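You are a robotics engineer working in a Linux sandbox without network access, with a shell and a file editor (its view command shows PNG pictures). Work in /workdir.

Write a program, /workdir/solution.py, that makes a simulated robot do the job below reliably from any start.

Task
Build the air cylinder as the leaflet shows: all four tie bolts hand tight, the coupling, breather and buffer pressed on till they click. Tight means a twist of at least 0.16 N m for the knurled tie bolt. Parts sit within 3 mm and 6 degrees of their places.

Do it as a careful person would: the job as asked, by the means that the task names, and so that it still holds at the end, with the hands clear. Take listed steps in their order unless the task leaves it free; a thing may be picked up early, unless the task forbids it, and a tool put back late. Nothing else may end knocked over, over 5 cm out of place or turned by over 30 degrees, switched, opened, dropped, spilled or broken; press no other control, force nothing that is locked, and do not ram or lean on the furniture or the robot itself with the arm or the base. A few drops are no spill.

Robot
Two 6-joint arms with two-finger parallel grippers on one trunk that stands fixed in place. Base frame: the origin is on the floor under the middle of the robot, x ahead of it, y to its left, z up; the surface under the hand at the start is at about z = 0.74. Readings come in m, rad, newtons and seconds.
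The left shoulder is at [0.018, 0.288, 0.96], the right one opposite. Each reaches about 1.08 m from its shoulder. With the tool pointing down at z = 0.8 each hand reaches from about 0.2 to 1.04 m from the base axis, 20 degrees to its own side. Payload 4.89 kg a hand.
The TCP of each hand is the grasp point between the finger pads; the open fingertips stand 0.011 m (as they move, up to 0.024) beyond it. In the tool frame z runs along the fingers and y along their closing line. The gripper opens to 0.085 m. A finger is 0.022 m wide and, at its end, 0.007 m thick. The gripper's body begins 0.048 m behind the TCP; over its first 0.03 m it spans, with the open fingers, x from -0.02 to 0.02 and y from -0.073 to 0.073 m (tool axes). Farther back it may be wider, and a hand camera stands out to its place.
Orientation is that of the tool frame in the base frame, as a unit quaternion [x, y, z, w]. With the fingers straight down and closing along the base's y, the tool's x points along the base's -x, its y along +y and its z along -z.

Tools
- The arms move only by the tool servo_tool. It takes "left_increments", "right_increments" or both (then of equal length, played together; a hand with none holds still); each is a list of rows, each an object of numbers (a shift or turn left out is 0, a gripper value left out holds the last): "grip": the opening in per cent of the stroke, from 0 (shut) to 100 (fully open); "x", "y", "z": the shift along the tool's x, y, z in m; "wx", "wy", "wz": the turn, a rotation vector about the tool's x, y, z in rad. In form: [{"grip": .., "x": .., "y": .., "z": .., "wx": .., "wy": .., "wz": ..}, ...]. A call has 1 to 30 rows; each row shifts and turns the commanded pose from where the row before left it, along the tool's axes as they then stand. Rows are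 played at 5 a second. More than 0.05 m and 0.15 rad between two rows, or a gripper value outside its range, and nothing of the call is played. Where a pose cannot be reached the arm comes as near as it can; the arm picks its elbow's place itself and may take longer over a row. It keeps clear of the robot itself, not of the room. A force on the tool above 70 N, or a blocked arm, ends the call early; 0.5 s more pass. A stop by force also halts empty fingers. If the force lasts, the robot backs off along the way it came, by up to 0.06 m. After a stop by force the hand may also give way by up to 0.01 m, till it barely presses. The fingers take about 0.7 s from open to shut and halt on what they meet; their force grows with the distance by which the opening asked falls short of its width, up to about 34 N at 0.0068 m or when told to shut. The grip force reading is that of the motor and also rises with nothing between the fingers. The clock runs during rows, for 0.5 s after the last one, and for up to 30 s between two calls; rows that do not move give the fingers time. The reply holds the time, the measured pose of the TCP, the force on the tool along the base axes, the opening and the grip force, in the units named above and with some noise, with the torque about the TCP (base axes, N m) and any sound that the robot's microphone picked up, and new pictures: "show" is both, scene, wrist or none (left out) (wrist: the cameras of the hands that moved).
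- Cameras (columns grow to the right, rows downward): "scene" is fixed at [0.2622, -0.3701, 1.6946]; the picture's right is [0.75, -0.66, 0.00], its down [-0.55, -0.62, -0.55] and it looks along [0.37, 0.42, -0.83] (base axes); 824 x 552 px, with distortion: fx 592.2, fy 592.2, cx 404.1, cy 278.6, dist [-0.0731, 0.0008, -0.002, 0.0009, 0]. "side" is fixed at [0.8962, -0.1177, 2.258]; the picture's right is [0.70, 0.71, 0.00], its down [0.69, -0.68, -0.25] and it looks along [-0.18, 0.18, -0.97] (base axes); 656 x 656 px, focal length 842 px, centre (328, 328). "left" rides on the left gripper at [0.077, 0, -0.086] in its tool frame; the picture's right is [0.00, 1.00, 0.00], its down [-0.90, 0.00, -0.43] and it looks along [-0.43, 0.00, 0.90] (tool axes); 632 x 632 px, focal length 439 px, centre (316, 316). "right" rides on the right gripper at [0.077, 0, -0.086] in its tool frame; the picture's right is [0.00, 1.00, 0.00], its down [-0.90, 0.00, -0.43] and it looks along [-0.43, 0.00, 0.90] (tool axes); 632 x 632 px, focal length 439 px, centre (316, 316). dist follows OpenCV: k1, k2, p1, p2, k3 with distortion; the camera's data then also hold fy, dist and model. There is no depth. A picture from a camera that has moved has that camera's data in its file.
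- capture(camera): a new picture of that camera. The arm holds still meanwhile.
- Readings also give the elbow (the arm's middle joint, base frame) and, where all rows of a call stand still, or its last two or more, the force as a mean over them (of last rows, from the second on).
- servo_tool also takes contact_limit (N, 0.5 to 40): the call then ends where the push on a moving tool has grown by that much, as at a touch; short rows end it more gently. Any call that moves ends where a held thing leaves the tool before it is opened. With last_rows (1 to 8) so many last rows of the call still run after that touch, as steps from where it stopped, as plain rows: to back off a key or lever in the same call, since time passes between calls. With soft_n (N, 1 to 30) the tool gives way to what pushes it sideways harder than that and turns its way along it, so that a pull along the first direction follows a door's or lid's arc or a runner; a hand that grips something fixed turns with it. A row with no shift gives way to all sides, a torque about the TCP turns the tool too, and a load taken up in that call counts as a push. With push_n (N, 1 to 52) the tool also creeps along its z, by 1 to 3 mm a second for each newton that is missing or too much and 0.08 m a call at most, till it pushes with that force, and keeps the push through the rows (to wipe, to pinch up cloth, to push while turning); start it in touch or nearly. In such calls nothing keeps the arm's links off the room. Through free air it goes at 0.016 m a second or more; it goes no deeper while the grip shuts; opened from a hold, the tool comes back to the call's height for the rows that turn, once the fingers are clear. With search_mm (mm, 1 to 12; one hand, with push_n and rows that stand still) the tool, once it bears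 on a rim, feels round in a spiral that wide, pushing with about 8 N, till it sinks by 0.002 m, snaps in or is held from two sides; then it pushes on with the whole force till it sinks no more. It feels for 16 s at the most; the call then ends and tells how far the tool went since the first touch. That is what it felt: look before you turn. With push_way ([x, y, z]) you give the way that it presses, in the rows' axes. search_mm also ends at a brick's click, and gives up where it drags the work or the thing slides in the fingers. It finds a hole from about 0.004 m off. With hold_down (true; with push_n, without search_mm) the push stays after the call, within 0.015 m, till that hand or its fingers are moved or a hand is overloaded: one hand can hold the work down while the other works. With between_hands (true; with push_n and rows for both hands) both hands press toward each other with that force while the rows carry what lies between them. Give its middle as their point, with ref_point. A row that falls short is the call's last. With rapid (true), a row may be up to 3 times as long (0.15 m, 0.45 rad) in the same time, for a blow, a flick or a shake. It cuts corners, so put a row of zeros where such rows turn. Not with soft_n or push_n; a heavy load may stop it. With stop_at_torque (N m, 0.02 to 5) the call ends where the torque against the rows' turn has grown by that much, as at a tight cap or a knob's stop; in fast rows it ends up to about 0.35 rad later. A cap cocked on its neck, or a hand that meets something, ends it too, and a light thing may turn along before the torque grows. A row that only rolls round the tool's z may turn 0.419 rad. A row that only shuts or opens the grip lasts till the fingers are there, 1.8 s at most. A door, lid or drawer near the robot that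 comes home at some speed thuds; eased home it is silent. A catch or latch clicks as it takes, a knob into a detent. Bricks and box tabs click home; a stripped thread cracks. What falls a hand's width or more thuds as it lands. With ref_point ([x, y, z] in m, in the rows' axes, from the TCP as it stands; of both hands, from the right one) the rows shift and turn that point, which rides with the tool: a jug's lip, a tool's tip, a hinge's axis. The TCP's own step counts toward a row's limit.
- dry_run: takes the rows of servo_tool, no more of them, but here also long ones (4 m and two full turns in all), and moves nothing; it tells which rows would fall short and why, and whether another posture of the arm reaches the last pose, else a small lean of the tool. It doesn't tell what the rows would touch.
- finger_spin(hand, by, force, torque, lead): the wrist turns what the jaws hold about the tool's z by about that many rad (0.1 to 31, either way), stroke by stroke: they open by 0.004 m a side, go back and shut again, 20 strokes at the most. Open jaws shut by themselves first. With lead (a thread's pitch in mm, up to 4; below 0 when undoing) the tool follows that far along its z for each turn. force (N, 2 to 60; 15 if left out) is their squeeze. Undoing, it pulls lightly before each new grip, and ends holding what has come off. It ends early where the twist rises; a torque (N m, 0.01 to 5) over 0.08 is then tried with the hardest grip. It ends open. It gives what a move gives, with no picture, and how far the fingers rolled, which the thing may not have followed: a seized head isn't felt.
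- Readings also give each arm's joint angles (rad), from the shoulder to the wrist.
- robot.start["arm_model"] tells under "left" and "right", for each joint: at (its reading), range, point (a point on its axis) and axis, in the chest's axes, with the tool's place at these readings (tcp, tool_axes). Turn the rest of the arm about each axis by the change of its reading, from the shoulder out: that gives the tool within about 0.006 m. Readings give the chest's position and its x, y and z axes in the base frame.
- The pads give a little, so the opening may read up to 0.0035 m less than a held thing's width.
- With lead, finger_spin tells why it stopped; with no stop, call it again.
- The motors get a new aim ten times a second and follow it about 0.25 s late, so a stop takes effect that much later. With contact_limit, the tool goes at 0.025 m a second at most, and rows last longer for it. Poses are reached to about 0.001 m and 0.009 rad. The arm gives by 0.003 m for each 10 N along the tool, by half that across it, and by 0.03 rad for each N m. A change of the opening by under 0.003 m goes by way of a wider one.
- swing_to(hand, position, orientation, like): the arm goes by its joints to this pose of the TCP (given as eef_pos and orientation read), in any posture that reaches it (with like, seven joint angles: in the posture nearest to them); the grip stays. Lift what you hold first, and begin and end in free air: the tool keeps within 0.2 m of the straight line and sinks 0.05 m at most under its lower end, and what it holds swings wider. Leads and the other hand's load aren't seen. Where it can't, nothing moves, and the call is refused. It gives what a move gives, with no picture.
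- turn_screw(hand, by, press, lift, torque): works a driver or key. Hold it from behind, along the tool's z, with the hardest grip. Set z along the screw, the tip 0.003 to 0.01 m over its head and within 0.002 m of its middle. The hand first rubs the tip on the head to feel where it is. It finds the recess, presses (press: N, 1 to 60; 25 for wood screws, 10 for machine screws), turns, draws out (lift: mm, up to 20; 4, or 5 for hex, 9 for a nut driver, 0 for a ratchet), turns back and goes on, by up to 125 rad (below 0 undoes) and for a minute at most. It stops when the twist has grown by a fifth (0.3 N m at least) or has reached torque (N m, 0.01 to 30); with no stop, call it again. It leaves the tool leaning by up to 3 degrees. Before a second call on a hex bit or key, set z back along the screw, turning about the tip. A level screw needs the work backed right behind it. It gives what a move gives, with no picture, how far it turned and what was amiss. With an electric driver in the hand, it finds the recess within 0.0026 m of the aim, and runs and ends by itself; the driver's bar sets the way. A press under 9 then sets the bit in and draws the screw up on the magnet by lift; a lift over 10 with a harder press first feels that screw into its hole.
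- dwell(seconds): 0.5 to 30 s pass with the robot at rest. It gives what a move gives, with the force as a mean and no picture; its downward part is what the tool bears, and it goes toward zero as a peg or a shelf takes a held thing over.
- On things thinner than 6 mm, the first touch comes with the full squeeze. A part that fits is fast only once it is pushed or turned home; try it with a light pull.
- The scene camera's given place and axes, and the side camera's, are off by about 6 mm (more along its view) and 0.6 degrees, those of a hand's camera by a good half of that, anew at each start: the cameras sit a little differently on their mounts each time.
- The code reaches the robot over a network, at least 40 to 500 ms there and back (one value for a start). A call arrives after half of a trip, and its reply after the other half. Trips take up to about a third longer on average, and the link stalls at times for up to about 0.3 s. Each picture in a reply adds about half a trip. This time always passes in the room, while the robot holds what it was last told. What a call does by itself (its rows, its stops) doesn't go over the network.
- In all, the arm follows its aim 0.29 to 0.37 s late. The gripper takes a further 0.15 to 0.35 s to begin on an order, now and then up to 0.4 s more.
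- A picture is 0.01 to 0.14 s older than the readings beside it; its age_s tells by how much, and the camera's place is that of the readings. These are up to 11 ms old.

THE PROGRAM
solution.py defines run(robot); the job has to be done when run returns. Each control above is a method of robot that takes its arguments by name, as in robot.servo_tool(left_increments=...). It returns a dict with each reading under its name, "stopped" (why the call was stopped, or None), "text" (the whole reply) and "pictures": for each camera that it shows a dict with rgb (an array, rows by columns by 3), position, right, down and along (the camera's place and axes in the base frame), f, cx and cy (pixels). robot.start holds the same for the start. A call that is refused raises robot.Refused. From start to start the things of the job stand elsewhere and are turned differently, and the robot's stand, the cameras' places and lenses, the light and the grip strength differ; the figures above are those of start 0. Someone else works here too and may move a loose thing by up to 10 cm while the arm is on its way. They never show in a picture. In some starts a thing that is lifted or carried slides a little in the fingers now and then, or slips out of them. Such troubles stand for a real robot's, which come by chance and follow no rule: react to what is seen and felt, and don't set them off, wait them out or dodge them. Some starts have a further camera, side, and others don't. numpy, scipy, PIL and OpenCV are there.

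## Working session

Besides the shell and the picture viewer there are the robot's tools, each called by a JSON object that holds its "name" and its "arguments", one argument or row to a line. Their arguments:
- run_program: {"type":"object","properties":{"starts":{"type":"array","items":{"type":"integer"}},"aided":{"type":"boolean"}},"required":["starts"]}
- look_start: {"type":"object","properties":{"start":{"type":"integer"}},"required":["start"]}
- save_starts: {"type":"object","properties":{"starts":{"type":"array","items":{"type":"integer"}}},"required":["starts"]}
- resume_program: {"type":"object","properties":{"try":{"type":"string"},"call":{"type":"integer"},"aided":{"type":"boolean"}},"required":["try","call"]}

Start 0 reads:
t: 0.0
left_eef_pos: [0.5465, 0.1253, 1.1009]
left_orientation: [0.0, 1.0, 0.0, 0.0]
left_wrist_force: [-0.1, -0.2, -0.1]
left_wrist_torque: [0.01, 0.02, -0.01]
left_finger_gap: 0.0852
left_finger_force: 0.1
left_joint angles: [0.307, 0.147, 0.0, 1.52, 1.667, 1.571, 0.305]
left_elbow: [0.1154, 0.3972, 1.3827]
right_eef_pos: [0.6197, -0.3773, 1.0521]
right_orientation: [0.0, 1.0, -0.001, 0.0]
right_wrist_force: [-0.5, 0.0, 0.2]
right_wrist_torque: [0.01, 0.02, 0.01]
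right_finger_gap: 0.0851
right_finger_force: 0.1
right_joint angles: [-0.164, 0.148, 0.0, 1.644, 1.794, 1.573, -0.164]
right_elbow: [0.1203, -0.4232, 1.3792]
chest position: [-0.0, -0.0001, 0.96]
chest axes: [[1.0, -0.0004, 0.0], [0.0004, 1.0, 0.0], [0.0, 0.0, 1.0]]
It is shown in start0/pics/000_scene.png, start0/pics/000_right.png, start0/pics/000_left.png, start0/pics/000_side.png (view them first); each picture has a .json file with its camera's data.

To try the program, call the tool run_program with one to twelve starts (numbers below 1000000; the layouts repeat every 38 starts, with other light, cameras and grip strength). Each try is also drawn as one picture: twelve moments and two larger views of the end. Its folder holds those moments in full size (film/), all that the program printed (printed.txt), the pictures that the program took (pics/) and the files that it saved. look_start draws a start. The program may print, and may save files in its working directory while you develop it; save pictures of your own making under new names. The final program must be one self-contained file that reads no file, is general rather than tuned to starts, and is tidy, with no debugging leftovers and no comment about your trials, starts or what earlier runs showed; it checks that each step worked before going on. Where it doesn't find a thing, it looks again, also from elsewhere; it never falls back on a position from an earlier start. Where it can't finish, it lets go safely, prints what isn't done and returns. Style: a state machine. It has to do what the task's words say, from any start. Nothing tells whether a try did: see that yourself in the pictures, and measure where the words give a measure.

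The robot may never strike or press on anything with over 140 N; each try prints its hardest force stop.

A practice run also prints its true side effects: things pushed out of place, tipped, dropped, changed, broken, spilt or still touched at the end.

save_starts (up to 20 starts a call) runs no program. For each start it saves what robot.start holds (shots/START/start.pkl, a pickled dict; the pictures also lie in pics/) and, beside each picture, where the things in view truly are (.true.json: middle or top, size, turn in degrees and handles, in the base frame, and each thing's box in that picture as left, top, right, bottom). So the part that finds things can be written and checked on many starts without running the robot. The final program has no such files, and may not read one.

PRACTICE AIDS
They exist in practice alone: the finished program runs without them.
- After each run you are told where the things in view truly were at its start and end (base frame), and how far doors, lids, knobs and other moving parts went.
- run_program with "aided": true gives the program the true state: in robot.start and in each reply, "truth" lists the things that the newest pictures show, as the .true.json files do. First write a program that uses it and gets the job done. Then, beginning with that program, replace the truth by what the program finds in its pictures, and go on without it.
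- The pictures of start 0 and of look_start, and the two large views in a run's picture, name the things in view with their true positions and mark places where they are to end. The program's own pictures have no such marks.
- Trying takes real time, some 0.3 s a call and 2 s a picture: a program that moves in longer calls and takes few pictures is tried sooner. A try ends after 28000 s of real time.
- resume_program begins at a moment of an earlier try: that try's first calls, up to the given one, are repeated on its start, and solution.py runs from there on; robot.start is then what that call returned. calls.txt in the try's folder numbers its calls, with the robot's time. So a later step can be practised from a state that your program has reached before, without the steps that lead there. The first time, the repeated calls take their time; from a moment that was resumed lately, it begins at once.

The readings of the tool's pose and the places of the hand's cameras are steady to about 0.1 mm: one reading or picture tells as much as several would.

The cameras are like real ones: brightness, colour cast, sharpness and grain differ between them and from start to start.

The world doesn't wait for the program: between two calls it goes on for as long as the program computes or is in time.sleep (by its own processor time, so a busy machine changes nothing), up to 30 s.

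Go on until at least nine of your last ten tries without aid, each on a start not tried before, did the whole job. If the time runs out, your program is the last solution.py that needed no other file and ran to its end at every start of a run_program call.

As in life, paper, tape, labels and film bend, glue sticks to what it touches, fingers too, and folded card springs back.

```bash
cd /workdir; ls -laR . | head -50; for f in start0/pics/*.json; do echo $f; cat $f; echo; done; nproc; free -g; python3 -V
```

```text
.:
total 16
drwxr-xr-x  4 agent agent 4096 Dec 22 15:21 .
drwxr-xr-x 22 root  root  4096 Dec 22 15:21 ..
drwxr-xr-x  2 agent agent 4096 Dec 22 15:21 pics
drwxr-xr-x  3 agent agent 4096 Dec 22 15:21 start0

./pics:
total 8
drwxr-xr-x 2 agent agent 4096 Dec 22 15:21 .
drwxr-xr-x 4 agent agent 4096 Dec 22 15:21 ..

./start0:
total 12
drwxr-xr-x 3 agent agent 4096 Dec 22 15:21 .
drwxr-xr-x 4 agent agent 4096 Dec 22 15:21 ..
drwxr-xr-x 2 agent agent 4096 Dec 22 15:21 pics

./start0/pics:
total 1952
drwxr-xr-x 2 agent agent   4096 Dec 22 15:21 .
drwxr-xr-x 3 agent agent   4096 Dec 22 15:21 ..
-rw-r--r-- 1 agent agent    195 Jan  1  1970 000_left.json
-rw-r--r-- 1 agent agent 441345 Jan  1  1970 000_left.png
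-rw-r--r-- 1 agent agent    197 Jan  1  1970 000_right.json
-rw-r--r-- 1 agent agent 422897 Jan  1  1970 000_right.png
-rw-r--r-- 1 agent agent    275 Jan  1  1970 000_scene.json
-rw-r--r-- 1 agent agent 556682 Jan  1  1970 000_scene.png
-rw-r--r-- 1 agent agent    197 Jan  1  1970 000_side.json
-rw-r--r-- 1 agent agent 545965 Jan  1  1970 000_side.png
start0/pics/000_left.json
{"position": [0.4701, 0.1253, 1.1873], "right": [0.0005, 1.0, 0.0007], "down": [0.9025, -0.0008, 0.4308], "along": [0.4308, 0.0003, -0.9025], "f": 439.1, "cx": 316.0, "cy": 316.0, "age_s": 0.047}
start0/pics/000_right.json
{"position": [0.5426, -0.3769, 1.1378], "right": [0.0004, 1.0, -0.0013], "down": [0.9023, 0.0002, 0.4312], "along": [0.4312, -0.0013, -0.9023], "f": 439.1, "cx": 316.0, "cy": 316.0, "age_s": 0.029}
start0/pics/000_scene.json
{"position": [0.2622, -0.3701, 1.6946], "right": [0.7502, -0.6612, 0.0], "down": [-0.55, -0.6241, -0.5549], "along": [0.3669, 0.4163, -0.8319], "f": 592.2, "cx": 404.1, "cy": 278.6, "fy": 592.2, "dist": [-0.0731, 0.0008, -0.002, 0.0009, 0], "model": "radial", "age_s": 0.087}
start0/pics/000_side.json
{"position": [0.8962, -0.1177, 2.258], "right": [0.7033, 0.7109, 0.0], "down": [0.6882, -0.6809, -0.2505], "along": [-0.1781, 0.1762, -0.9681], "f": 842.3, "cx": 328.0, "cy": 328.0, "age_s": 0.105}
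2
               total        used        free      shared  buff/cache   available
Mem:               3           0           3           0           0           3
Swap:              0           0           0
Python 3.13.15
```

View /workdir/start0/pics/000_scene.png

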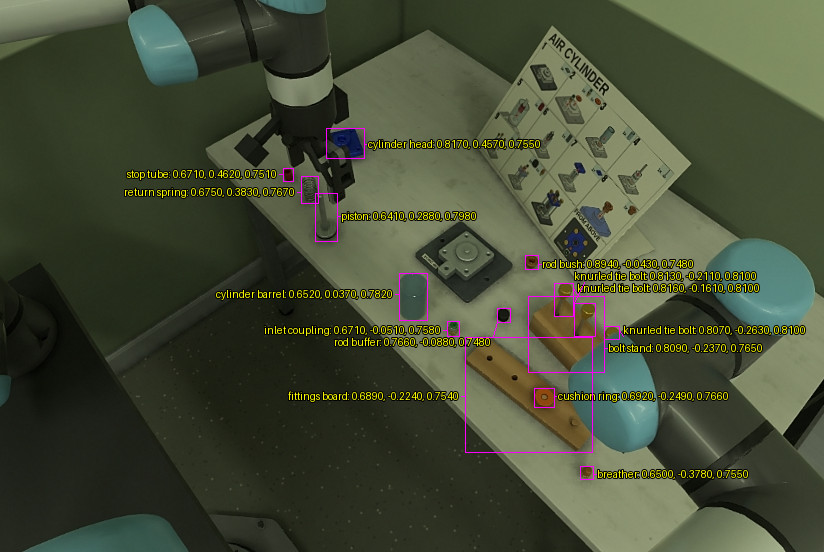

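View /workdir/start0/pics/000_right.png

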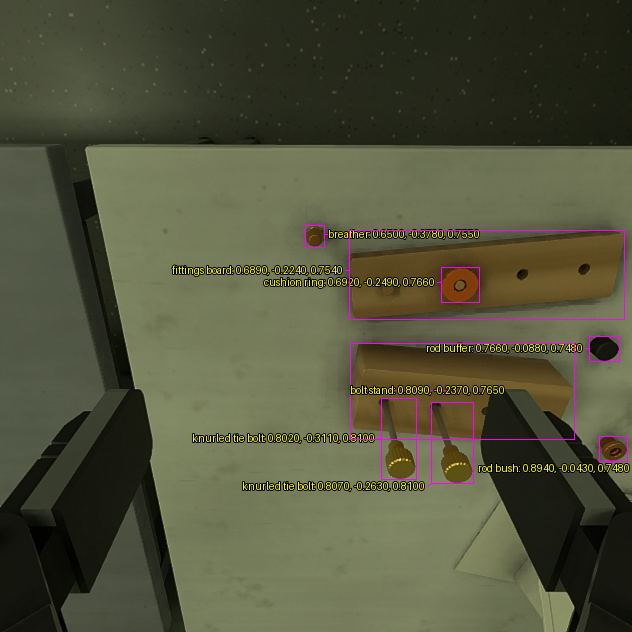

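View /workdir/start0/pics/000_left.png

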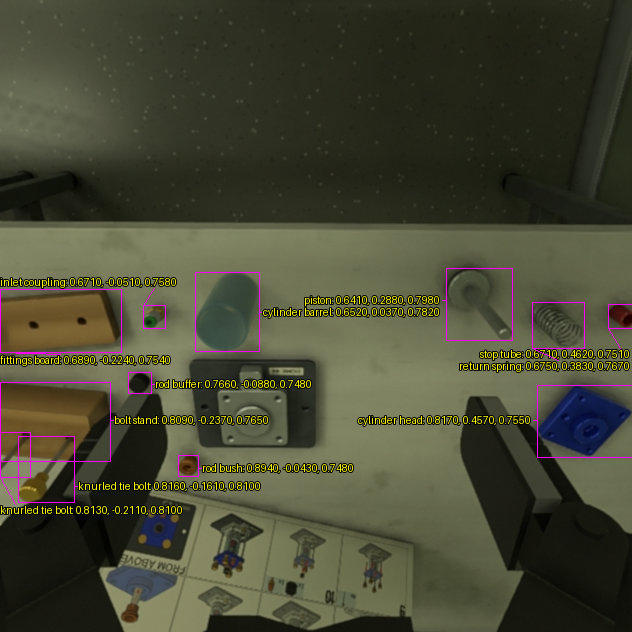

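View /workdir/start0/pics/000_side.png

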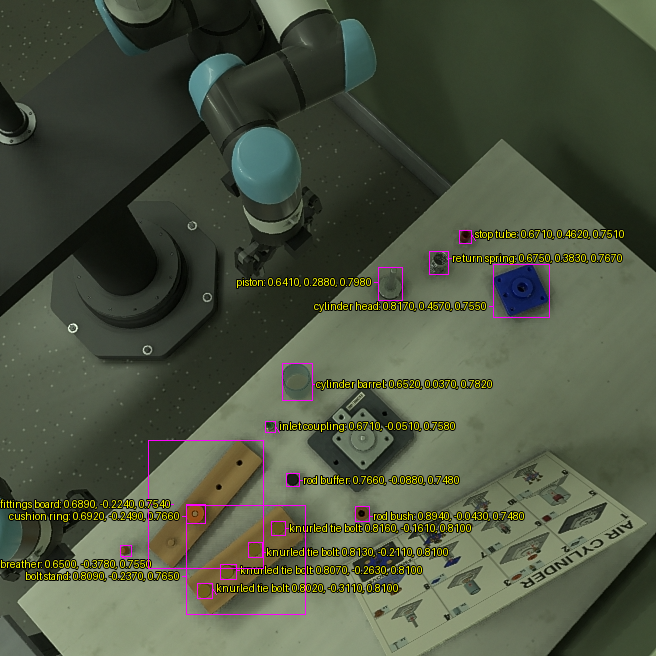

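{"name": "save_starts", "arguments": {
  "starts": [0,1,2,3,4,5,6,7,8,9,10,11,12,13,14,15,16,17,18,19]
}}

```text
shots/0: start.pkl, pics/000_scene.true.json, pics/000_right.true.json, pics/000_left.true.json, pics/000_side.true.json
shots/1: start.pkl, pics/000_scene.true.json, pics/000_right.true.json, pics/000_left.true.json, pics/000_side.true.json
shots/2: start.pkl, pics/000_scene.true.json, pics/000_right.true.json, pics/000_left.true.json, pics/000_side.true.json
shots/3: start.pkl, pics/000_scene.true.json, pics/000_right.true.json, pics/000_left.true.json, pics/000_side.true.json
shots/4: start.pkl, pics/000_scene.true.json, pics/000_right.true.json, pics/000_left.true.json, pics/000_side.true.json
shots/5: start.pkl, pics/000_scene.true.json, pics/000_right.true.json, pics/000_left.true.json, pics/000_side.true.json
shots/6: start.pkl, pics/000_scene.true.json, pics/000_right.true.json, pics/000_left.true.json, pics/000_side.true.json
shots/7: start.pkl, pics/000_scene.true.json, pics/000_right.true.json, pics/000_left.true.json, pics/000_side.true.json
shots/8: start.pkl, pics/000_scene.true.json, pics/000_right.true.json, pics/000_left.true.json, pics/000_side.true.json
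shots/9: start.pkl, pics/000_scene.true.json, pics/000_right.true.json, pics/000_left.true.json, pics/000_side.true.json
shots/10: start.pkl, pics/000_scene.true.json, pics/000_right.true.json, pics/000_left.true.json, pics/000_side.true.json
shots/11: start.pkl, pics/000_scene.true.json, pics/000_right.true.json, pics/000_left.true.json, pics/000_side.true.json
shots/12: start.pkl, pics/000_scene.true.json, pics/000_right.true.json, pics/000_left.true.json, pics/000_side.true.json
shots/13: start.pkl, pics/000_scene.true.json, pics/000_right.true.json, pics/000_left.true.json, pics/000_side.true.json
shots/14: start.pkl, pics/000_scene.true.json, pics/000_right.true.json, pics/000_left.true.json, pics/000_side.true.json
shots/15: start.pkl, pics/000_scene.true.json, pics/000_right.true.json, pics/000_left.true.json, pics/000_side.true.json
shots/16: start.pkl, pics/000_scene.true.json, pics/000_right.true.json, pics/000_left.true.json, pics/000_side.true.json
shots/17: start.pkl, pics/000_scene.true.json, pics/000_right.true.json, pics/000_left.true.json, pics/000_side.true.json
shots/18: start.pkl, pics/000_scene.true.json, pics/000_right.true.json, pics/000_left.true.json, pics/000_side.true.json
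shots/19: start.pkl, pics/000_scene.true.json, pics/000_right.true.json, pics/000_left.true.json, pics/000_side.true.json
```

```bash
cd /workdir; ls -R shots | head -40; cat shots/0/pics/*scene.true.json; pip list 2>/dev/null; which gcc g++ cc
```

```text
shots:
0
1
10
11
12
13
14
15
16
17
18
19
2
3
4
5
6
7
8
9

shots/0:
pics
start.pkl

shots/0/pics:
000_left.json
000_left.png
000_left.true.json
000_right.json
000_right.png
000_right.true.json
000_scene.json
000_scene.png
000_scene.true.json
000_side.json
000_side.png
000_side.true.json

{"time_s": 0.0, "things": [{"name": "cushion ring", "centre": [0.692, -0.249, 0.766], "size": [0.032, 0.032, 0.005], "yaw": -84.0, "tilt": 0, "foot_top_z": [0.764, 0.769], "box": [534, 388, 554, 407]}, {"name": "cylinder barrel", "centre": [0.652, 0.037, 0.782], "size": [0.05, 0.05, 0.085], "yaw": -165.0, "tilt": 0, "foot_top_z": [0.74, 0.825], "box": [399, 273, 427, 320]}, {"name": "piston", "centre": [0.641, 0.288, 0.798], "size": [0.043, 0.043, 0.116], "yaw": -4.0, "tilt": 0, "foot_top_z": [0.74, 0.856], "box": [315, 193, 337, 241]}, {"name": "stop tube", "centre": [0.671, 0.462, 0.751], "size": [0.019, 0.019, 0.022], "yaw": 80.0, "tilt": 0, "foot_top_z": [0.74, 0.762], "box": [283, 168, 293, 181]}, {"name": "return spring", "centre": [0.675, 0.383, 0.767], "size": [0.03, 0.03, 0.054], "yaw": 155.0, "tilt": 0, "foot_top_z": [0.74, 0.793], "box": [301, 176, 318, 203]}, {"name": "cylinder head", "centre": [0.817, 0.457, 0.755], "size": [0.08, 0.08, 0.03], "yaw": -24.0, "tilt": 0, "foot_top_z": [0.74, 0.77], "box": [326, 128, 364, 158]}, {"name": "rod bush", "centre": [0.894, -0.043, 0.748], "size": [0.025, 0.025, 0.017], "yaw": 3.0, "tilt": 0, "foot_top_z": [0.74, 0.757], "box": [525, 255, 538, 269]}, {"name": "knurled tie bolt", "centre":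 [0.816, -0.161, 0.81], "size": [0.022, 0.022, 0.128], "yaw": -96.0, "tilt": 1, "foot_top_z": [0.746, 0.874], "box": [554, 283, 573, 316]}, {"name": "knurled tie bolt", "centre": [0.813, -0.211, 0.81], "size": [0.022, 0.022, 0.128], "yaw": -96.0, "tilt": 1, "foot_top_z": [0.746, 0.874], "box": [574, 303, 595, 336]}, {"name": "knurled tie bolt", "centre": [0.807, -0.263, 0.81], "size": [0.022, 0.022, 0.128], "yaw": -96.0, "tilt": 1, "foot_top_z": [0.746, 0.874], "box": [604, 326, 619, 339]}, {"name": "knurled tie bolt", "centre": [0.802, -0.311, 0.81], "size": [0.022, 0.022, 0.128], "yaw": -96.0, "tilt": 1, "foot_top_z": [0.746, 0.874]}, {"name": "inlet coupling", "centre": [0.671, -0.051, 0.758], "size": [0.019, 0.016, 0.036], "yaw": 125.0, "tilt": 0, "foot_top_z": [0.74, 0.776], "box": [447, 321, 459, 336]}, {"name": "breather", "centre": [0.65, -0.378, 0.755], "size": [0.018, 0.016, 0.031], "yaw": 5.0, "tilt": 0, "foot_top_z": [0.74, 0.771], "box": [580, 466, 593, 479]}, {"name": "rod buffer", "centre": [0.766, -0.088, 0.748], "size": [0.022, 0.022, 0.016], "yaw": -147.0, "tilt": 0, "foot_top_z": [0.74, 0.756], "box": [497, 308, 510, 322]}, {"name": "fittings board", "centre": [0.689, -0.224, 0.754], "size": [0.24, 0.06, 0.028], "yaw": -84.0, "tilt": 0, "foot_top_z": [0.74, 0.768], "box": [465, 337, 592, 452]}, {"name": "bolt stand", "centre": [0.809, -0.237, 0.765], "size": [0.2, 0.07, 0.05], "yaw": -96.0, "tilt": 0, "foot_top_z": [0.74, 0.79], "box": [528, 296, 604, 372]}]}which: no gcc in (/usr/local/sbin:/usr/local/bin:/usr/sbin:/usr/bin:/sbin:/bin)
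which: no g++ in (/usr/local/sbin:/usr/local/bin:/usr/sbin:/usr/bin:/sbin:/bin)
which: no cc in (/usr/local/sbin:/usr/local/bin:/usr/sbin:/usr/bin:/sbin:/bin)
```

{"name": "save_starts", "arguments": {
  "starts": [20,21,22,23,24,25,26,27]
}}

```text
shots/20: start.pkl, pics/000_scene.true.json, pics/000_right.true.json, pics/000_left.true.json, pics/000_side.true.json
shots/21: start.pkl, pics/000_scene.true.json, pics/000_right.true.json, pics/000_left.true.json, pics/000_side.true.json
shots/22: start.pkl, pics/000_scene.true.json, pics/000_right.true.json, pics/000_left.true.json, pics/000_side.true.json
shots/23: start.pkl, pics/000_scene.true.json, pics/000_right.true.json, pics/000_left.true.json, pics/000_side.true.json
shots/24: start.pkl, pics/000_scene.true.json, pics/000_right.true.json, pics/000_left.true.json, pics/000_side.true.json
shots/25: start.pkl, pics/000_scene.true.json, pics/000_right.true.json, pics/000_left.true.json, pics/000_side.true.json
shots/26: start.pkl, pics/000_scene.true.json, pics/000_right.true.json, pics/000_left.true.json, pics/000_side.true.json
shots/27: start.pkl, pics/000_scene.true.json, pics/000_right.true.json, pics/000_left.true.json, pics/000_side.true.json
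```

```bash
cd /workdir; mkdir -p tmp; python3 -c "
import pickle,numpy as np,cv2,scipy,PIL
print(cv2.__version__,np.__version__,scipy.__version__,PIL.__version__)
s=pickle.load(open('shots/0/start.pkl','rb'))
for k,v in s.items():
    if k=='pictures':
        for c,p in v.items(): print(c,{a:(b.shape if a=='rgb' else b) for a,b in p.items()})
    else: print(k,v)
ims=[cv2.resize(cv2.imread(f'shots/{i}/pics/000_scene.png'),(618,414)) for i in range(1,13)]
cv2.imwrite('tmp/m.png',np.vstack([np.hstack(ims[i*3:i*3+3]) for i in range(4)]))
"; python3 -c "help('modules')" 2>/dev/null | tr -s ' \n' ' ' | grep -o -w -E 'torch|sklearn|numba|matplotlib|mujoco|skimage|jax'
```

```text
4.12.0 2.3.5 1.16.1 12.3.0
stopped None
text t: 0.0
left_eef_pos: [0.5465, 0.1253, 1.1009]
left_orientation: [0.0, 1.0, 0.0, 0.0]
left_wrist_force: [-0.1, -0.2, -0.1]
left_wrist_torque: [0.01, 0.02, -0.01]
left_finger_gap: 0.0852
left_finger_force: 0.1
left_joint angles: [0.307, 0.147, 0.0, 1.52, 1.667, 1.571, 0.305]
left_elbow: [0.1154, 0.3972, 1.3827]
right_eef_pos: [0.6197, -0.3773, 1.0521]
right_orientation: [0.0, 1.0, -0.001, 0.0]
right_wrist_force: [-0.5, 0.0, 0.2]
right_wrist_torque: [0.01, 0.02, 0.01]
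right_finger_gap: 0.0851
right_finger_force: 0.1
right_joint angles: [-0.164, 0.148, 0.0, 1.644, 1.794, 1.573, -0.164]
right_elbow: [0.1203, -0.4232, 1.3792]
chest position: [-0.0, -0.0001, 0.96]
chest axes: [[1.0, -0.0004, 0.0], [0.0004, 1.0, 0.0], [0.0, 0.0, 1.0]]
t 0.0
left_eef_pos [0.5465, 0.1253, 1.1009]
left_orientation [0.0, 1.0, 0.0, 0.0]
left_wrist_force [-0.1, -0.2, -0.1]
left_wrist_torque [0.01, 0.02, -0.01]
left_finger_gap 0.0852
left_finger_force 0.1
left_joint angles [0.307, 0.147, 0.0, 1.52, 1.667, 1.571, 0.305]
left_elbow [0.1154, 0.3972, 1.3827]
right_eef_pos [0.6197, -0.3773, 1.0521]
right_orientation [0.0, 1.0, -0.001, 0.0]
right_wrist_force [-0.5, 0.0, 0.2]
right_wrist_torque [0.01, 0.02, 0.01]
right_finger_gap 0.0851
right_finger_force 0.1
right_joint angles [-0.164, 0.148, 0.0, 1.644, 1.794, 1.573, -0.164]
right_elbow [0.1203, -0.4232, 1.3792]
chest position [-0.0, -0.0001, 0.96]
chest axes [[1.0, -0.0004, 0.0], [0.0004, 1.0, 0.0], [0.0, 0.0, 1.0]]
scene {'position': array([ 0.2622, -0.3701,  1.6946]), 'right': array([ 0.7502, -0.6612,  0.    ]), 'down': array([-0.55  , -0.6241, -0.5549]), 'along': array([ 0.3669,  0.4163, -0.8319]), 'f': 592.2, 'cx': 404.1, 'cy': 278.6, 'fy': 592.2, 'dist': array([-0.0731,  0.0008, -0.002 ,  0.0009,  0.    ]), 'model': 'radial', 'age_s': 0.087, 'rgb': (552, 824, 3)}
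right {'position': array([ 0.5426, -0.3769,  1.1378]), 'right': array([ 4.0e-04,  1.0e+00, -1.3e-03]), 'down': array([9.023e-01, 2.000e-04, 4.312e-01]), 'along': array([ 0.4312, -0.0013, -0.9023]), 'f': 439.1, 'cx': 316.0, 'cy': 316.0, 'age_s': 0.029, 'rgb': (632, 632, 3)}
left {'position': array([0.4701, 0.1253, 1.1873]), 'right': array([5.e-04, 1.e+00, 7.e-04]), 'down': array([ 9.025e-01, -8.000e-04,  4.308e-01]), 'along': array([ 4.308e-01,  3.000e-04, -9.025e-01]), 'f': 439.1, 'cx': 316.0, 'cy': 316.0, 'age_s': 0.047, 'rgb': (632, 632, 3)}
side {'position': array([ 0.8962, -0.1177,  2.258 ]), 'right': array([0.7033, 0.7109, 0.    ]), 'down': array([ 0.6882, -0.6809, -0.2505]), 'along': array([-0.1781,  0.1762, -0.9681]), 'f': 842.3, 'cx': 328.0, 'cy': 328.0, 'age_s': 0.105, 'rgb': (656, 656, 3)}
arm_model {'left': {'at': [0.30631, 0.14678, 0.0, 1.51983, 1.66696, 1.57062, 0.30613], 'range': [[-2.96706, 2.96706], [-1.65806, 1.95477], [0.0, 0.0], [0.03491, 2.86234], [-1.15192, 4.76475], [-2.96706, 2.96706], [-3.05433, 3.05433]], 'point': [[0.06, 0.42, 0.0], [0.0184, 0.2884, 0.0], [0.0184, 0.2884, 0.0], [0.1172, 0.3946, 0.4204], [0.4892, 0.2769, 0.3829], [0.4509, 0.1558, 0.3829], [0.5463, 0.1256, 0.2829]], 'axis': [[0.0, 0.0, -1.0], [0.3016, 0.9534, 0.0], [0.0, 0.0, 0.0], [0.3016, 0.9534, 0.0], [-0.3016, -0.9534, 0.0], [0.9534, -0.3016, 0.0003], [-0.0002, 0.0003, 1.0]], 'slides': [False, False, False, False, False, False, False], 'tcp': [0.5463, 0.1256, 0.1409], 'tool_axes': [[-1.0, 0.0002, -0.0002], [0.0002, 1.0, -0.0003], [0.0002, -0.0003, -1.0]]}, 'right': {'at': [-0.16354, 0.14818, 0.0, 1.64462, 1.79385, 1.57289, -0.16354], 'range': [[-2.96706, 2.96706], [-1.65806, 1.95477], [0.0, 0.0], [0.03491, 2.86234], [-1.15192, 4.76475], [-2.96706, 2.96706], [-3.05433, 3.05433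]], 'point': [[0.06, -0.42, 0.0], [0.0825, -0.2838, 0.0], [0.0825, -0.2838, 0.0], [0.123, -0.4233, 0.4203], [0.5003, -0.4855, 0.334], [0.521, -0.3602, 0.334], [0.6197, -0.3767, 0.2342]], 'axis': [[0.0, 0.0, 1.0], [0.1627, 0.9867, 0.0], [0.0, 0.0, 0.0], [0.1627, 0.9867, 0.0], [-0.1627, -0.9867, 0.0], [-0.9867, 0.1627, -0.0011], [0.0007, -0.0023, -1.0]], 'slides': [False, False, False, False, False, False, False], 'tcp': [0.6198, -0.3771, 0.0921], 'tool_axes': [[-1.0, -0.0001, -0.0007], [-0.0001, 1.0, -0.0023], [0.0007, -0.0023, -1.0]]}}
mujoco
```

View /workdir/tmp/m.png

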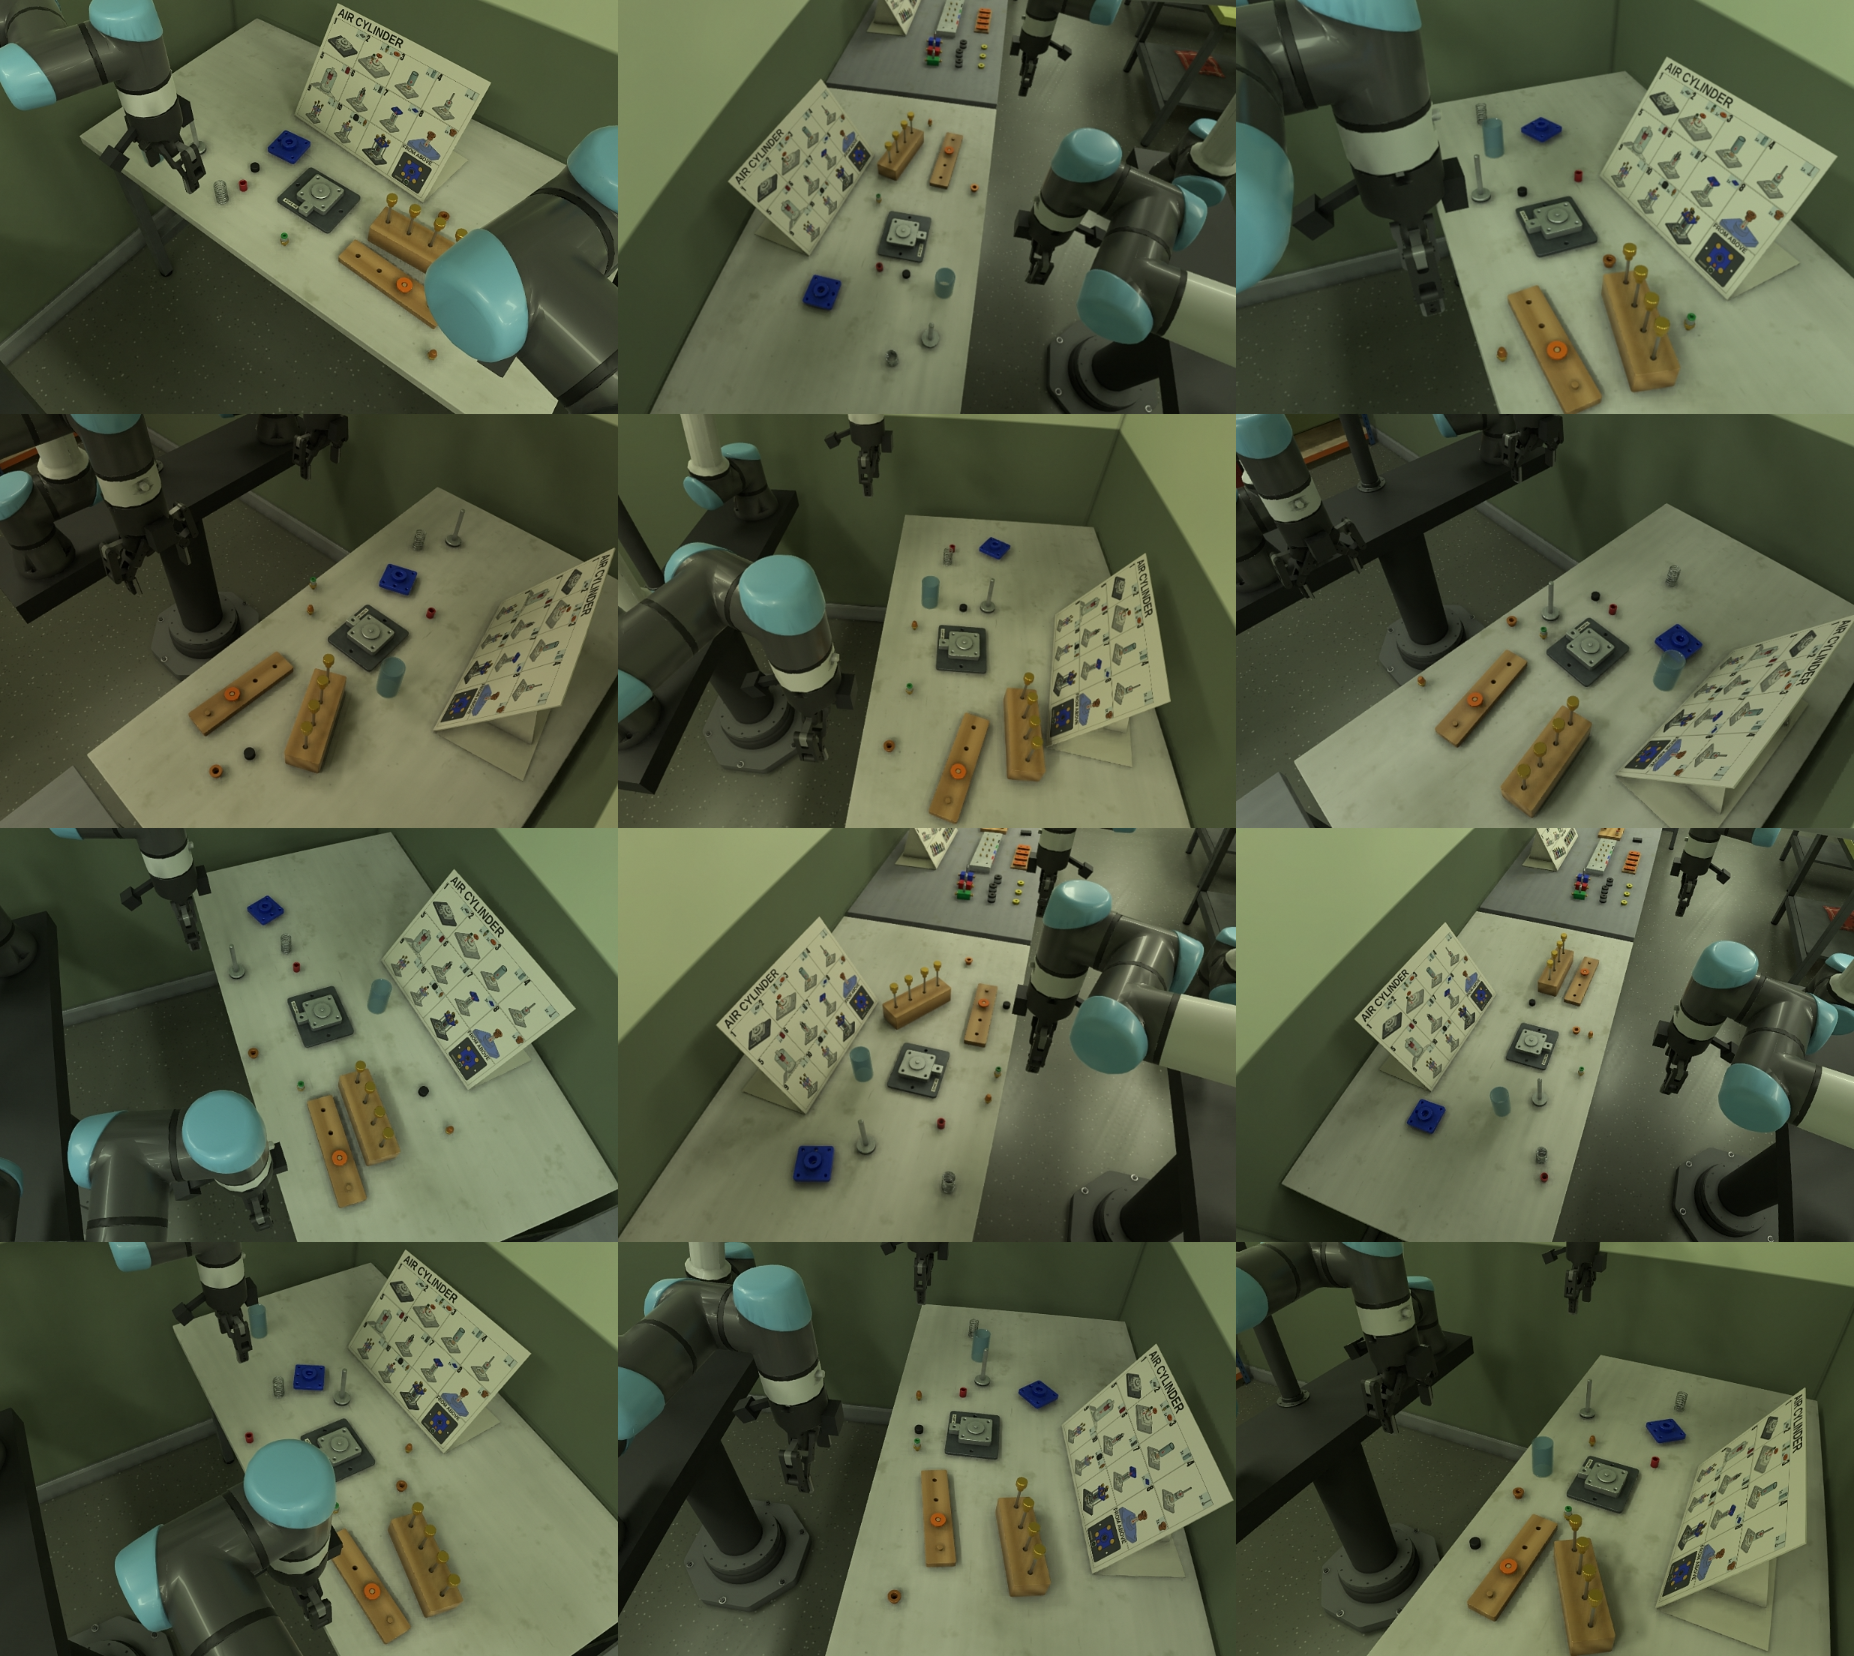

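```bash
cd /workdir; cat > tmp/stats.py <<'E'
import json,glob,pickle,numpy as np,collections
A=collections.defaultdict(list)
for i in range(28):
    T={}
    for f in glob.glob(f'shots/{i}/pics/*.true.json'):
        for t in json.load(open(f))['things']:
            T[(t['name'],tuple(t['centre']))]=t
    s=pickle.load(open(f'shots/{i}/start.pkl','rb'))
    P=[(k[0],np.array(k[1][:2])) for k in T if k[0] not in('fittings board','bolt stand','knurled tie bolt')]
    d=min((np.linalg.norm(a[1]-b[1]),a[0],b[0]) for j,a in enumerate(P) for b in P[:j])
    print(i,len(T),s['left_eef_pos'],s['right_eef_pos'],s['chest position'],[ (c,p['f'],p['rgb'].shape[:2],'dist' in p) for c,p in s['pictures'].items() if c in('left','right')],round(d[0],3))
    for k,t in T.items(): A[k[0]].append(t)
for k,v in A.items():
    c=np.array([t['centre'] for t in v]); s=np.array([t['size'] for t in v]); y=np.array([t['yaw'] for t in v])
    print(k,len(v),c.min(0),c.max(0),s.min(0),s.max(0),y.min(),y.max(),set(sum([list(t) for t in v],[])))
E
python3 tmp/stats.py; python3 -c "import mujoco; print(mujoco.__version__)"
```

```text
0 16 [0.5465, 0.1253, 1.1009] [0.6197, -0.3773, 1.0521] [-0.0, -0.0001, 0.96] [('right', 439.1, (632, 632), False), ('left', 439.1, (632, 632), False)] 0.079
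1 16 [0.5542, 0.0825, 1.0425] [0.5859, -0.4475, 1.108] [-0.0001, -0.0, 0.9599] [('right', 439.1, (632, 632), False), ('left', 439.1, (632, 632), False)] 0.057
2 16 [0.5563, 0.0676, 1.0397] [0.5919, -0.4589, 1.0524] [0.0001, 0.0, 0.9601] [('right', 439.1, (632, 632), False), ('left', 439.1, (632, 632), False)] 0.076
3 16 [0.5408, 0.1473, 1.0186] [0.574, -0.2398, 1.059] [0.0001, 0.0, 0.9601] [('right', 439.1, (632, 632), False), ('left', 439.1, (632, 632), False)] 0.087
4 16 [0.5528, 0.0922, 1.0451] [0.6339, -0.3626, 1.1077] [0.0002, 0.0001, 0.96] [('right', 439.1, (632, 632), False), ('left', 439.1, (632, 632), False)] 0.072
5 15 [0.5519, 0.0975, 1.1014] [0.5795, -0.5004, 1.0374] [-0.0001, 0.0001, 0.96] [('right', 439.1, (632, 632), False), ('left', 439.1, (632, 632), False)] 0.064
6 16 [0.5471, 0.1223, 1.0672] [0.5074, -0.3244, 1.0231] [0.0001, 0.0001, 0.96] [('right', 439.1, (632, 632), False), ('left', 439.1, (632, 632), False)] 0.061
7 16 [0.5549, 0.0802, 1.0716] [0.5404, -0.3977, 1.0088] [0.0, -0.0002, 0.96] [('right', 439.1, (632, 632), False), ('left', 439.1, (632, 632), False)] 0.074
8 16 [0.547, 0.1226, 1.0583] [0.5783, -0.3588, 1.0564] [0.0, 0.0, 0.9599] [('right', 439.1, (632, 632), False), ('left', 439.1, (632, 632), False)] 0.071
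9 15 [0.5458, 0.1282, 1.0544] [0.576, -0.4138, 1.0952] [0.0, -0.0001, 0.9601] [('right', 439.1, (632, 632), False), ('left', 439.1, (632, 632), False)] 0.05
10 16 [0.6817, 0.2467, 1.0435] [0.5811, -0.2315, 1.0497] [-0.0, 0.0001, 0.96] [('right', 439.1, (632, 632), False), ('left', 439.1, (632, 632), False)] 0.093
11 16 [0.6483, 0.2213, 1.0347] [0.5593, -0.3371, 1.0414] [0.0001, -0.0002, 0.9601] [('right', 439.1, (632, 632), False), ('left', 439.1, (632, 632), False)] 0.064
12 16 [0.6278, 0.3504, 1.055] [0.5316, -0.1776, 1.037] [-0.0001, 0.0001, 0.9599] [('right', 439.1, (632, 632), False), ('left', 439.1, (632, 632), False)] 0.099
13 16 [0.5177, 0.2145, 1.0805] [0.6797, -0.367, 1.0269] [0.0003, 0.0001, 0.9598] [('right', 439.1, (632, 632), False), ('left', 439.1, (632, 632), False)] 0.075
14 15 [0.5597, 0.0315, 1.0434] [0.4853, -0.4427, 1.1107] [0.0001, -0.0, 0.9599] [('right', 439.1, (632, 632), False), ('left', 439.1, (632, 632), False)] 0.079
15 16 [0.6038, 0.0952, 1.0669] [0.5655, -0.3808, 1.0264] [-0.0001, 0.0001, 0.9599] [('right', 439.1, (632, 632), False), ('left', 439.1, (632, 632), False)] 0.099
16 16 [0.5396, 0.1515, 1.0811] [0.4963, -0.2603, 1.0613] [0.0, -0.0001, 0.9601] [('right', 439.1, (632, 632), False), ('left', 439.1, (632, 632), False)] 0.071
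17 16 [0.56, -0.0188, 1.0198] [0.5143, -0.4813, 1.0807] [0.0, 0.0, 0.9599] [('right', 439.1, (632, 632), False), ('left', 439.1, (632, 632), False)] 0.069
18 16 [0.6714, 0.263, 1.0607] [0.5325, -0.1756, 1.0173] [-0.0003, 0.0, 0.9598] [('right', 439.1, (632, 632), False), ('left', 439.1, (632, 632), False)] 0.074
19 16 [0.5605, 0.0089, 1.0598] [0.4898, -0.4469, 1.0546] [0.0001, -0.0, 0.9599] [('right', 439.1, (632, 632), False), ('left', 439.1, (632, 632), False)] 0.1
20 16 [0.5583, 0.0455, 1.0526] [0.4374, -0.4246, 1.0418] [0.0, -0.0001, 0.9599] [('right', 439.1, (632, 632), False), ('left', 439.1, (632, 632), False)] 0.049
21 15 [0.5518, 0.0981, 1.1079] [0.5365, -0.5096, 1.0659] [0.0001, -0.0, 0.96] [('right', 439.1, (632, 632), False), ('left', 439.1, (632, 632), False)] 0.044
22 16 [0.5575, 0.0574, 1.0623] [0.5924, -0.4793, 1.0222] [0.0001, -0.0001, 0.96] [('right', 439.1, (632, 632), False), ('left', 439.1, (632, 632), False)] 0.076
23 16 [0.5271, 0.1902, 1.0977] [0.6029, -0.314, 1.1035] [-0.0001, -0.0, 0.9601] [('right', 439.1, (632, 632), False), ('left', 439.1, (632, 632), False)] 0.065
24 16 [0.6006, 0.2534, 1.0586] [0.6522, -0.2567, 1.0284] [-0.0001, 0.0002, 0.9597] [('right', 439.1, (632, 632), False), ('left', 439.1, (632, 632), False)] 0.043
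25 16 [0.6598, 0.2528, 1.0095] [0.6155, -0.3222, 1.114] [0.0001, -0.0001, 0.9598] [('right', 439.1, (632, 632), False), ('left', 439.1, (632, 632), False)] 0.055
26 16 [0.5343, 0.1692, 1.0511] [0.5691, -0.3606, 1.0259] [0.0, -0.0, 0.9601] [('right', 439.1, (632, 632), False), ('left', 439.1, (632, 632), False)] 0.073
27 16 [0.6526, 0.2946, 1.0714] [0.6839, -0.3288, 1.0299] [0.0, 0.0001, 0.96] [('right', 439.1, (632, 632), False), ('left', 439.1, (632, 632), False)] 0.067
cushion ring 28 [ 0.666 -0.454  0.766] [ 0.822 -0.052  0.766] [0.032 0.032 0.005] [0.032 0.032 0.005] -107.0 -75.0 {'foot_top_z', 'centre', 'size', 'name', 'box', 'yaw', 'tilt'}
cylinder barrel 28 [ 0.625 -0.095  0.782] [0.971 0.568 0.782] [0.05  0.05  0.085] [0.05  0.05  0.085] -178.0 148.0 {'foot_top_z', 'centre', 'size', 'name', 'box', 'yaw', 'tilt'}
piston 28 [ 0.634 -0.035  0.798] [0.971 0.505 0.798] [0.043 0.043 0.116] [0.043 0.043 0.116] -165.0 178.0 {'foot_top_z', 'centre', 'size', 'name', 'box', 'yaw', 'tilt'}
stop tube 28 [ 0.627 -0.013  0.751] [0.958 0.462 0.751] [0.019 0.019 0.022] [0.019 0.019 0.022] -178.0 172.0 {'foot_top_z', 'centre', 'size', 'name', 'box', 'yaw', 'tilt'}
return spring 28 [0.627 0.018 0.767] [0.975 0.565 0.767] [0.03  0.03  0.054] [0.03  0.03  0.054] -168.0 179.0 {'foot_top_z', 'centre', 'size', 'name', 'box', 'yaw', 'tilt'}
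cylinder head 28 [0.649 0.053 0.755] [1.1   0.493 0.755] [0.08 0.08 0.03] [0.08 0.08 0.03] -175.0 179.0 {'foot_top_z', 'centre', 'size', 'name', 'box', 'yaw', 'tilt'}
rod bush 28 [ 0.609 -0.512  0.748] [0.98  0.    0.748] [0.025 0.025 0.017] [0.025 0.025 0.017] -177.0 177.0 {'foot_top_z', 'centre', 'size', 'name', 'box', 'yaw', 'tilt'}
knurled tie bolt 112 [ 0.802 -0.486  0.81 ] [0.96  0.013 0.81 ] [0.022 0.022 0.128] [0.022 0.022 0.128] -127.0 -58.0 {'foot_top_z', 'centre', 'size', 'name', 'box', 'yaw', 'tilt'}
inlet coupling 28 [ 0.599 -0.514  0.758] [0.969 0.174 0.758] [0.019 0.016 0.036] [0.019 0.016 0.036] -114.0 178.0 {'foot_top_z', 'centre', 'size', 'name', 'box', 'yaw', 'tilt'}
breather 28 [ 0.611 -0.574  0.755] [1.002 0.223 0.755] [0.018 0.016 0.031] [0.018 0.016 0.031] -155.0 171.0 {'foot_top_z', 'centre', 'size', 'name', 'box', 'yaw', 'tilt'}
rod buffer 28 [ 0.617 -0.387  0.748] [0.964 0.265 0.748] [0.022 0.022 0.016] [0.022 0.022 0.016] -179.0 170.0 {'foot_top_z', 'centre', 'size', 'name', 'box', 'yaw', 'tilt'}
fittings board 27 [ 0.664 -0.42   0.754] [ 0.824 -0.028  0.754] [0.24  0.06  0.028] [0.24  0.06  0.028] -107.0 -75.0 {'foot_top_z', 'centre', 'size', 'name', 'box', 'yaw', 'tilt'}
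bolt stand 7 [ 0.808 -0.343  0.765] [ 0.869 -0.078  0.765] [0.2  0.07 0.05] [0.2  0.07 0.05] -105.0 -58.0 {'foot_top_z', 'centre', 'size', 'name', 'box', 'yaw', 'tilt'}
cylinder base 18 [ 0.8   -0.1    0.758] [0.85  0.2   0.758] [0.15  0.13  0.036] [0.15  0.13  0.036] -90.0 -90.0 {'foot_top_z', 'centre', 'size', 'name', 'box', 'yaw', 'tilt'}
3.10.0
```

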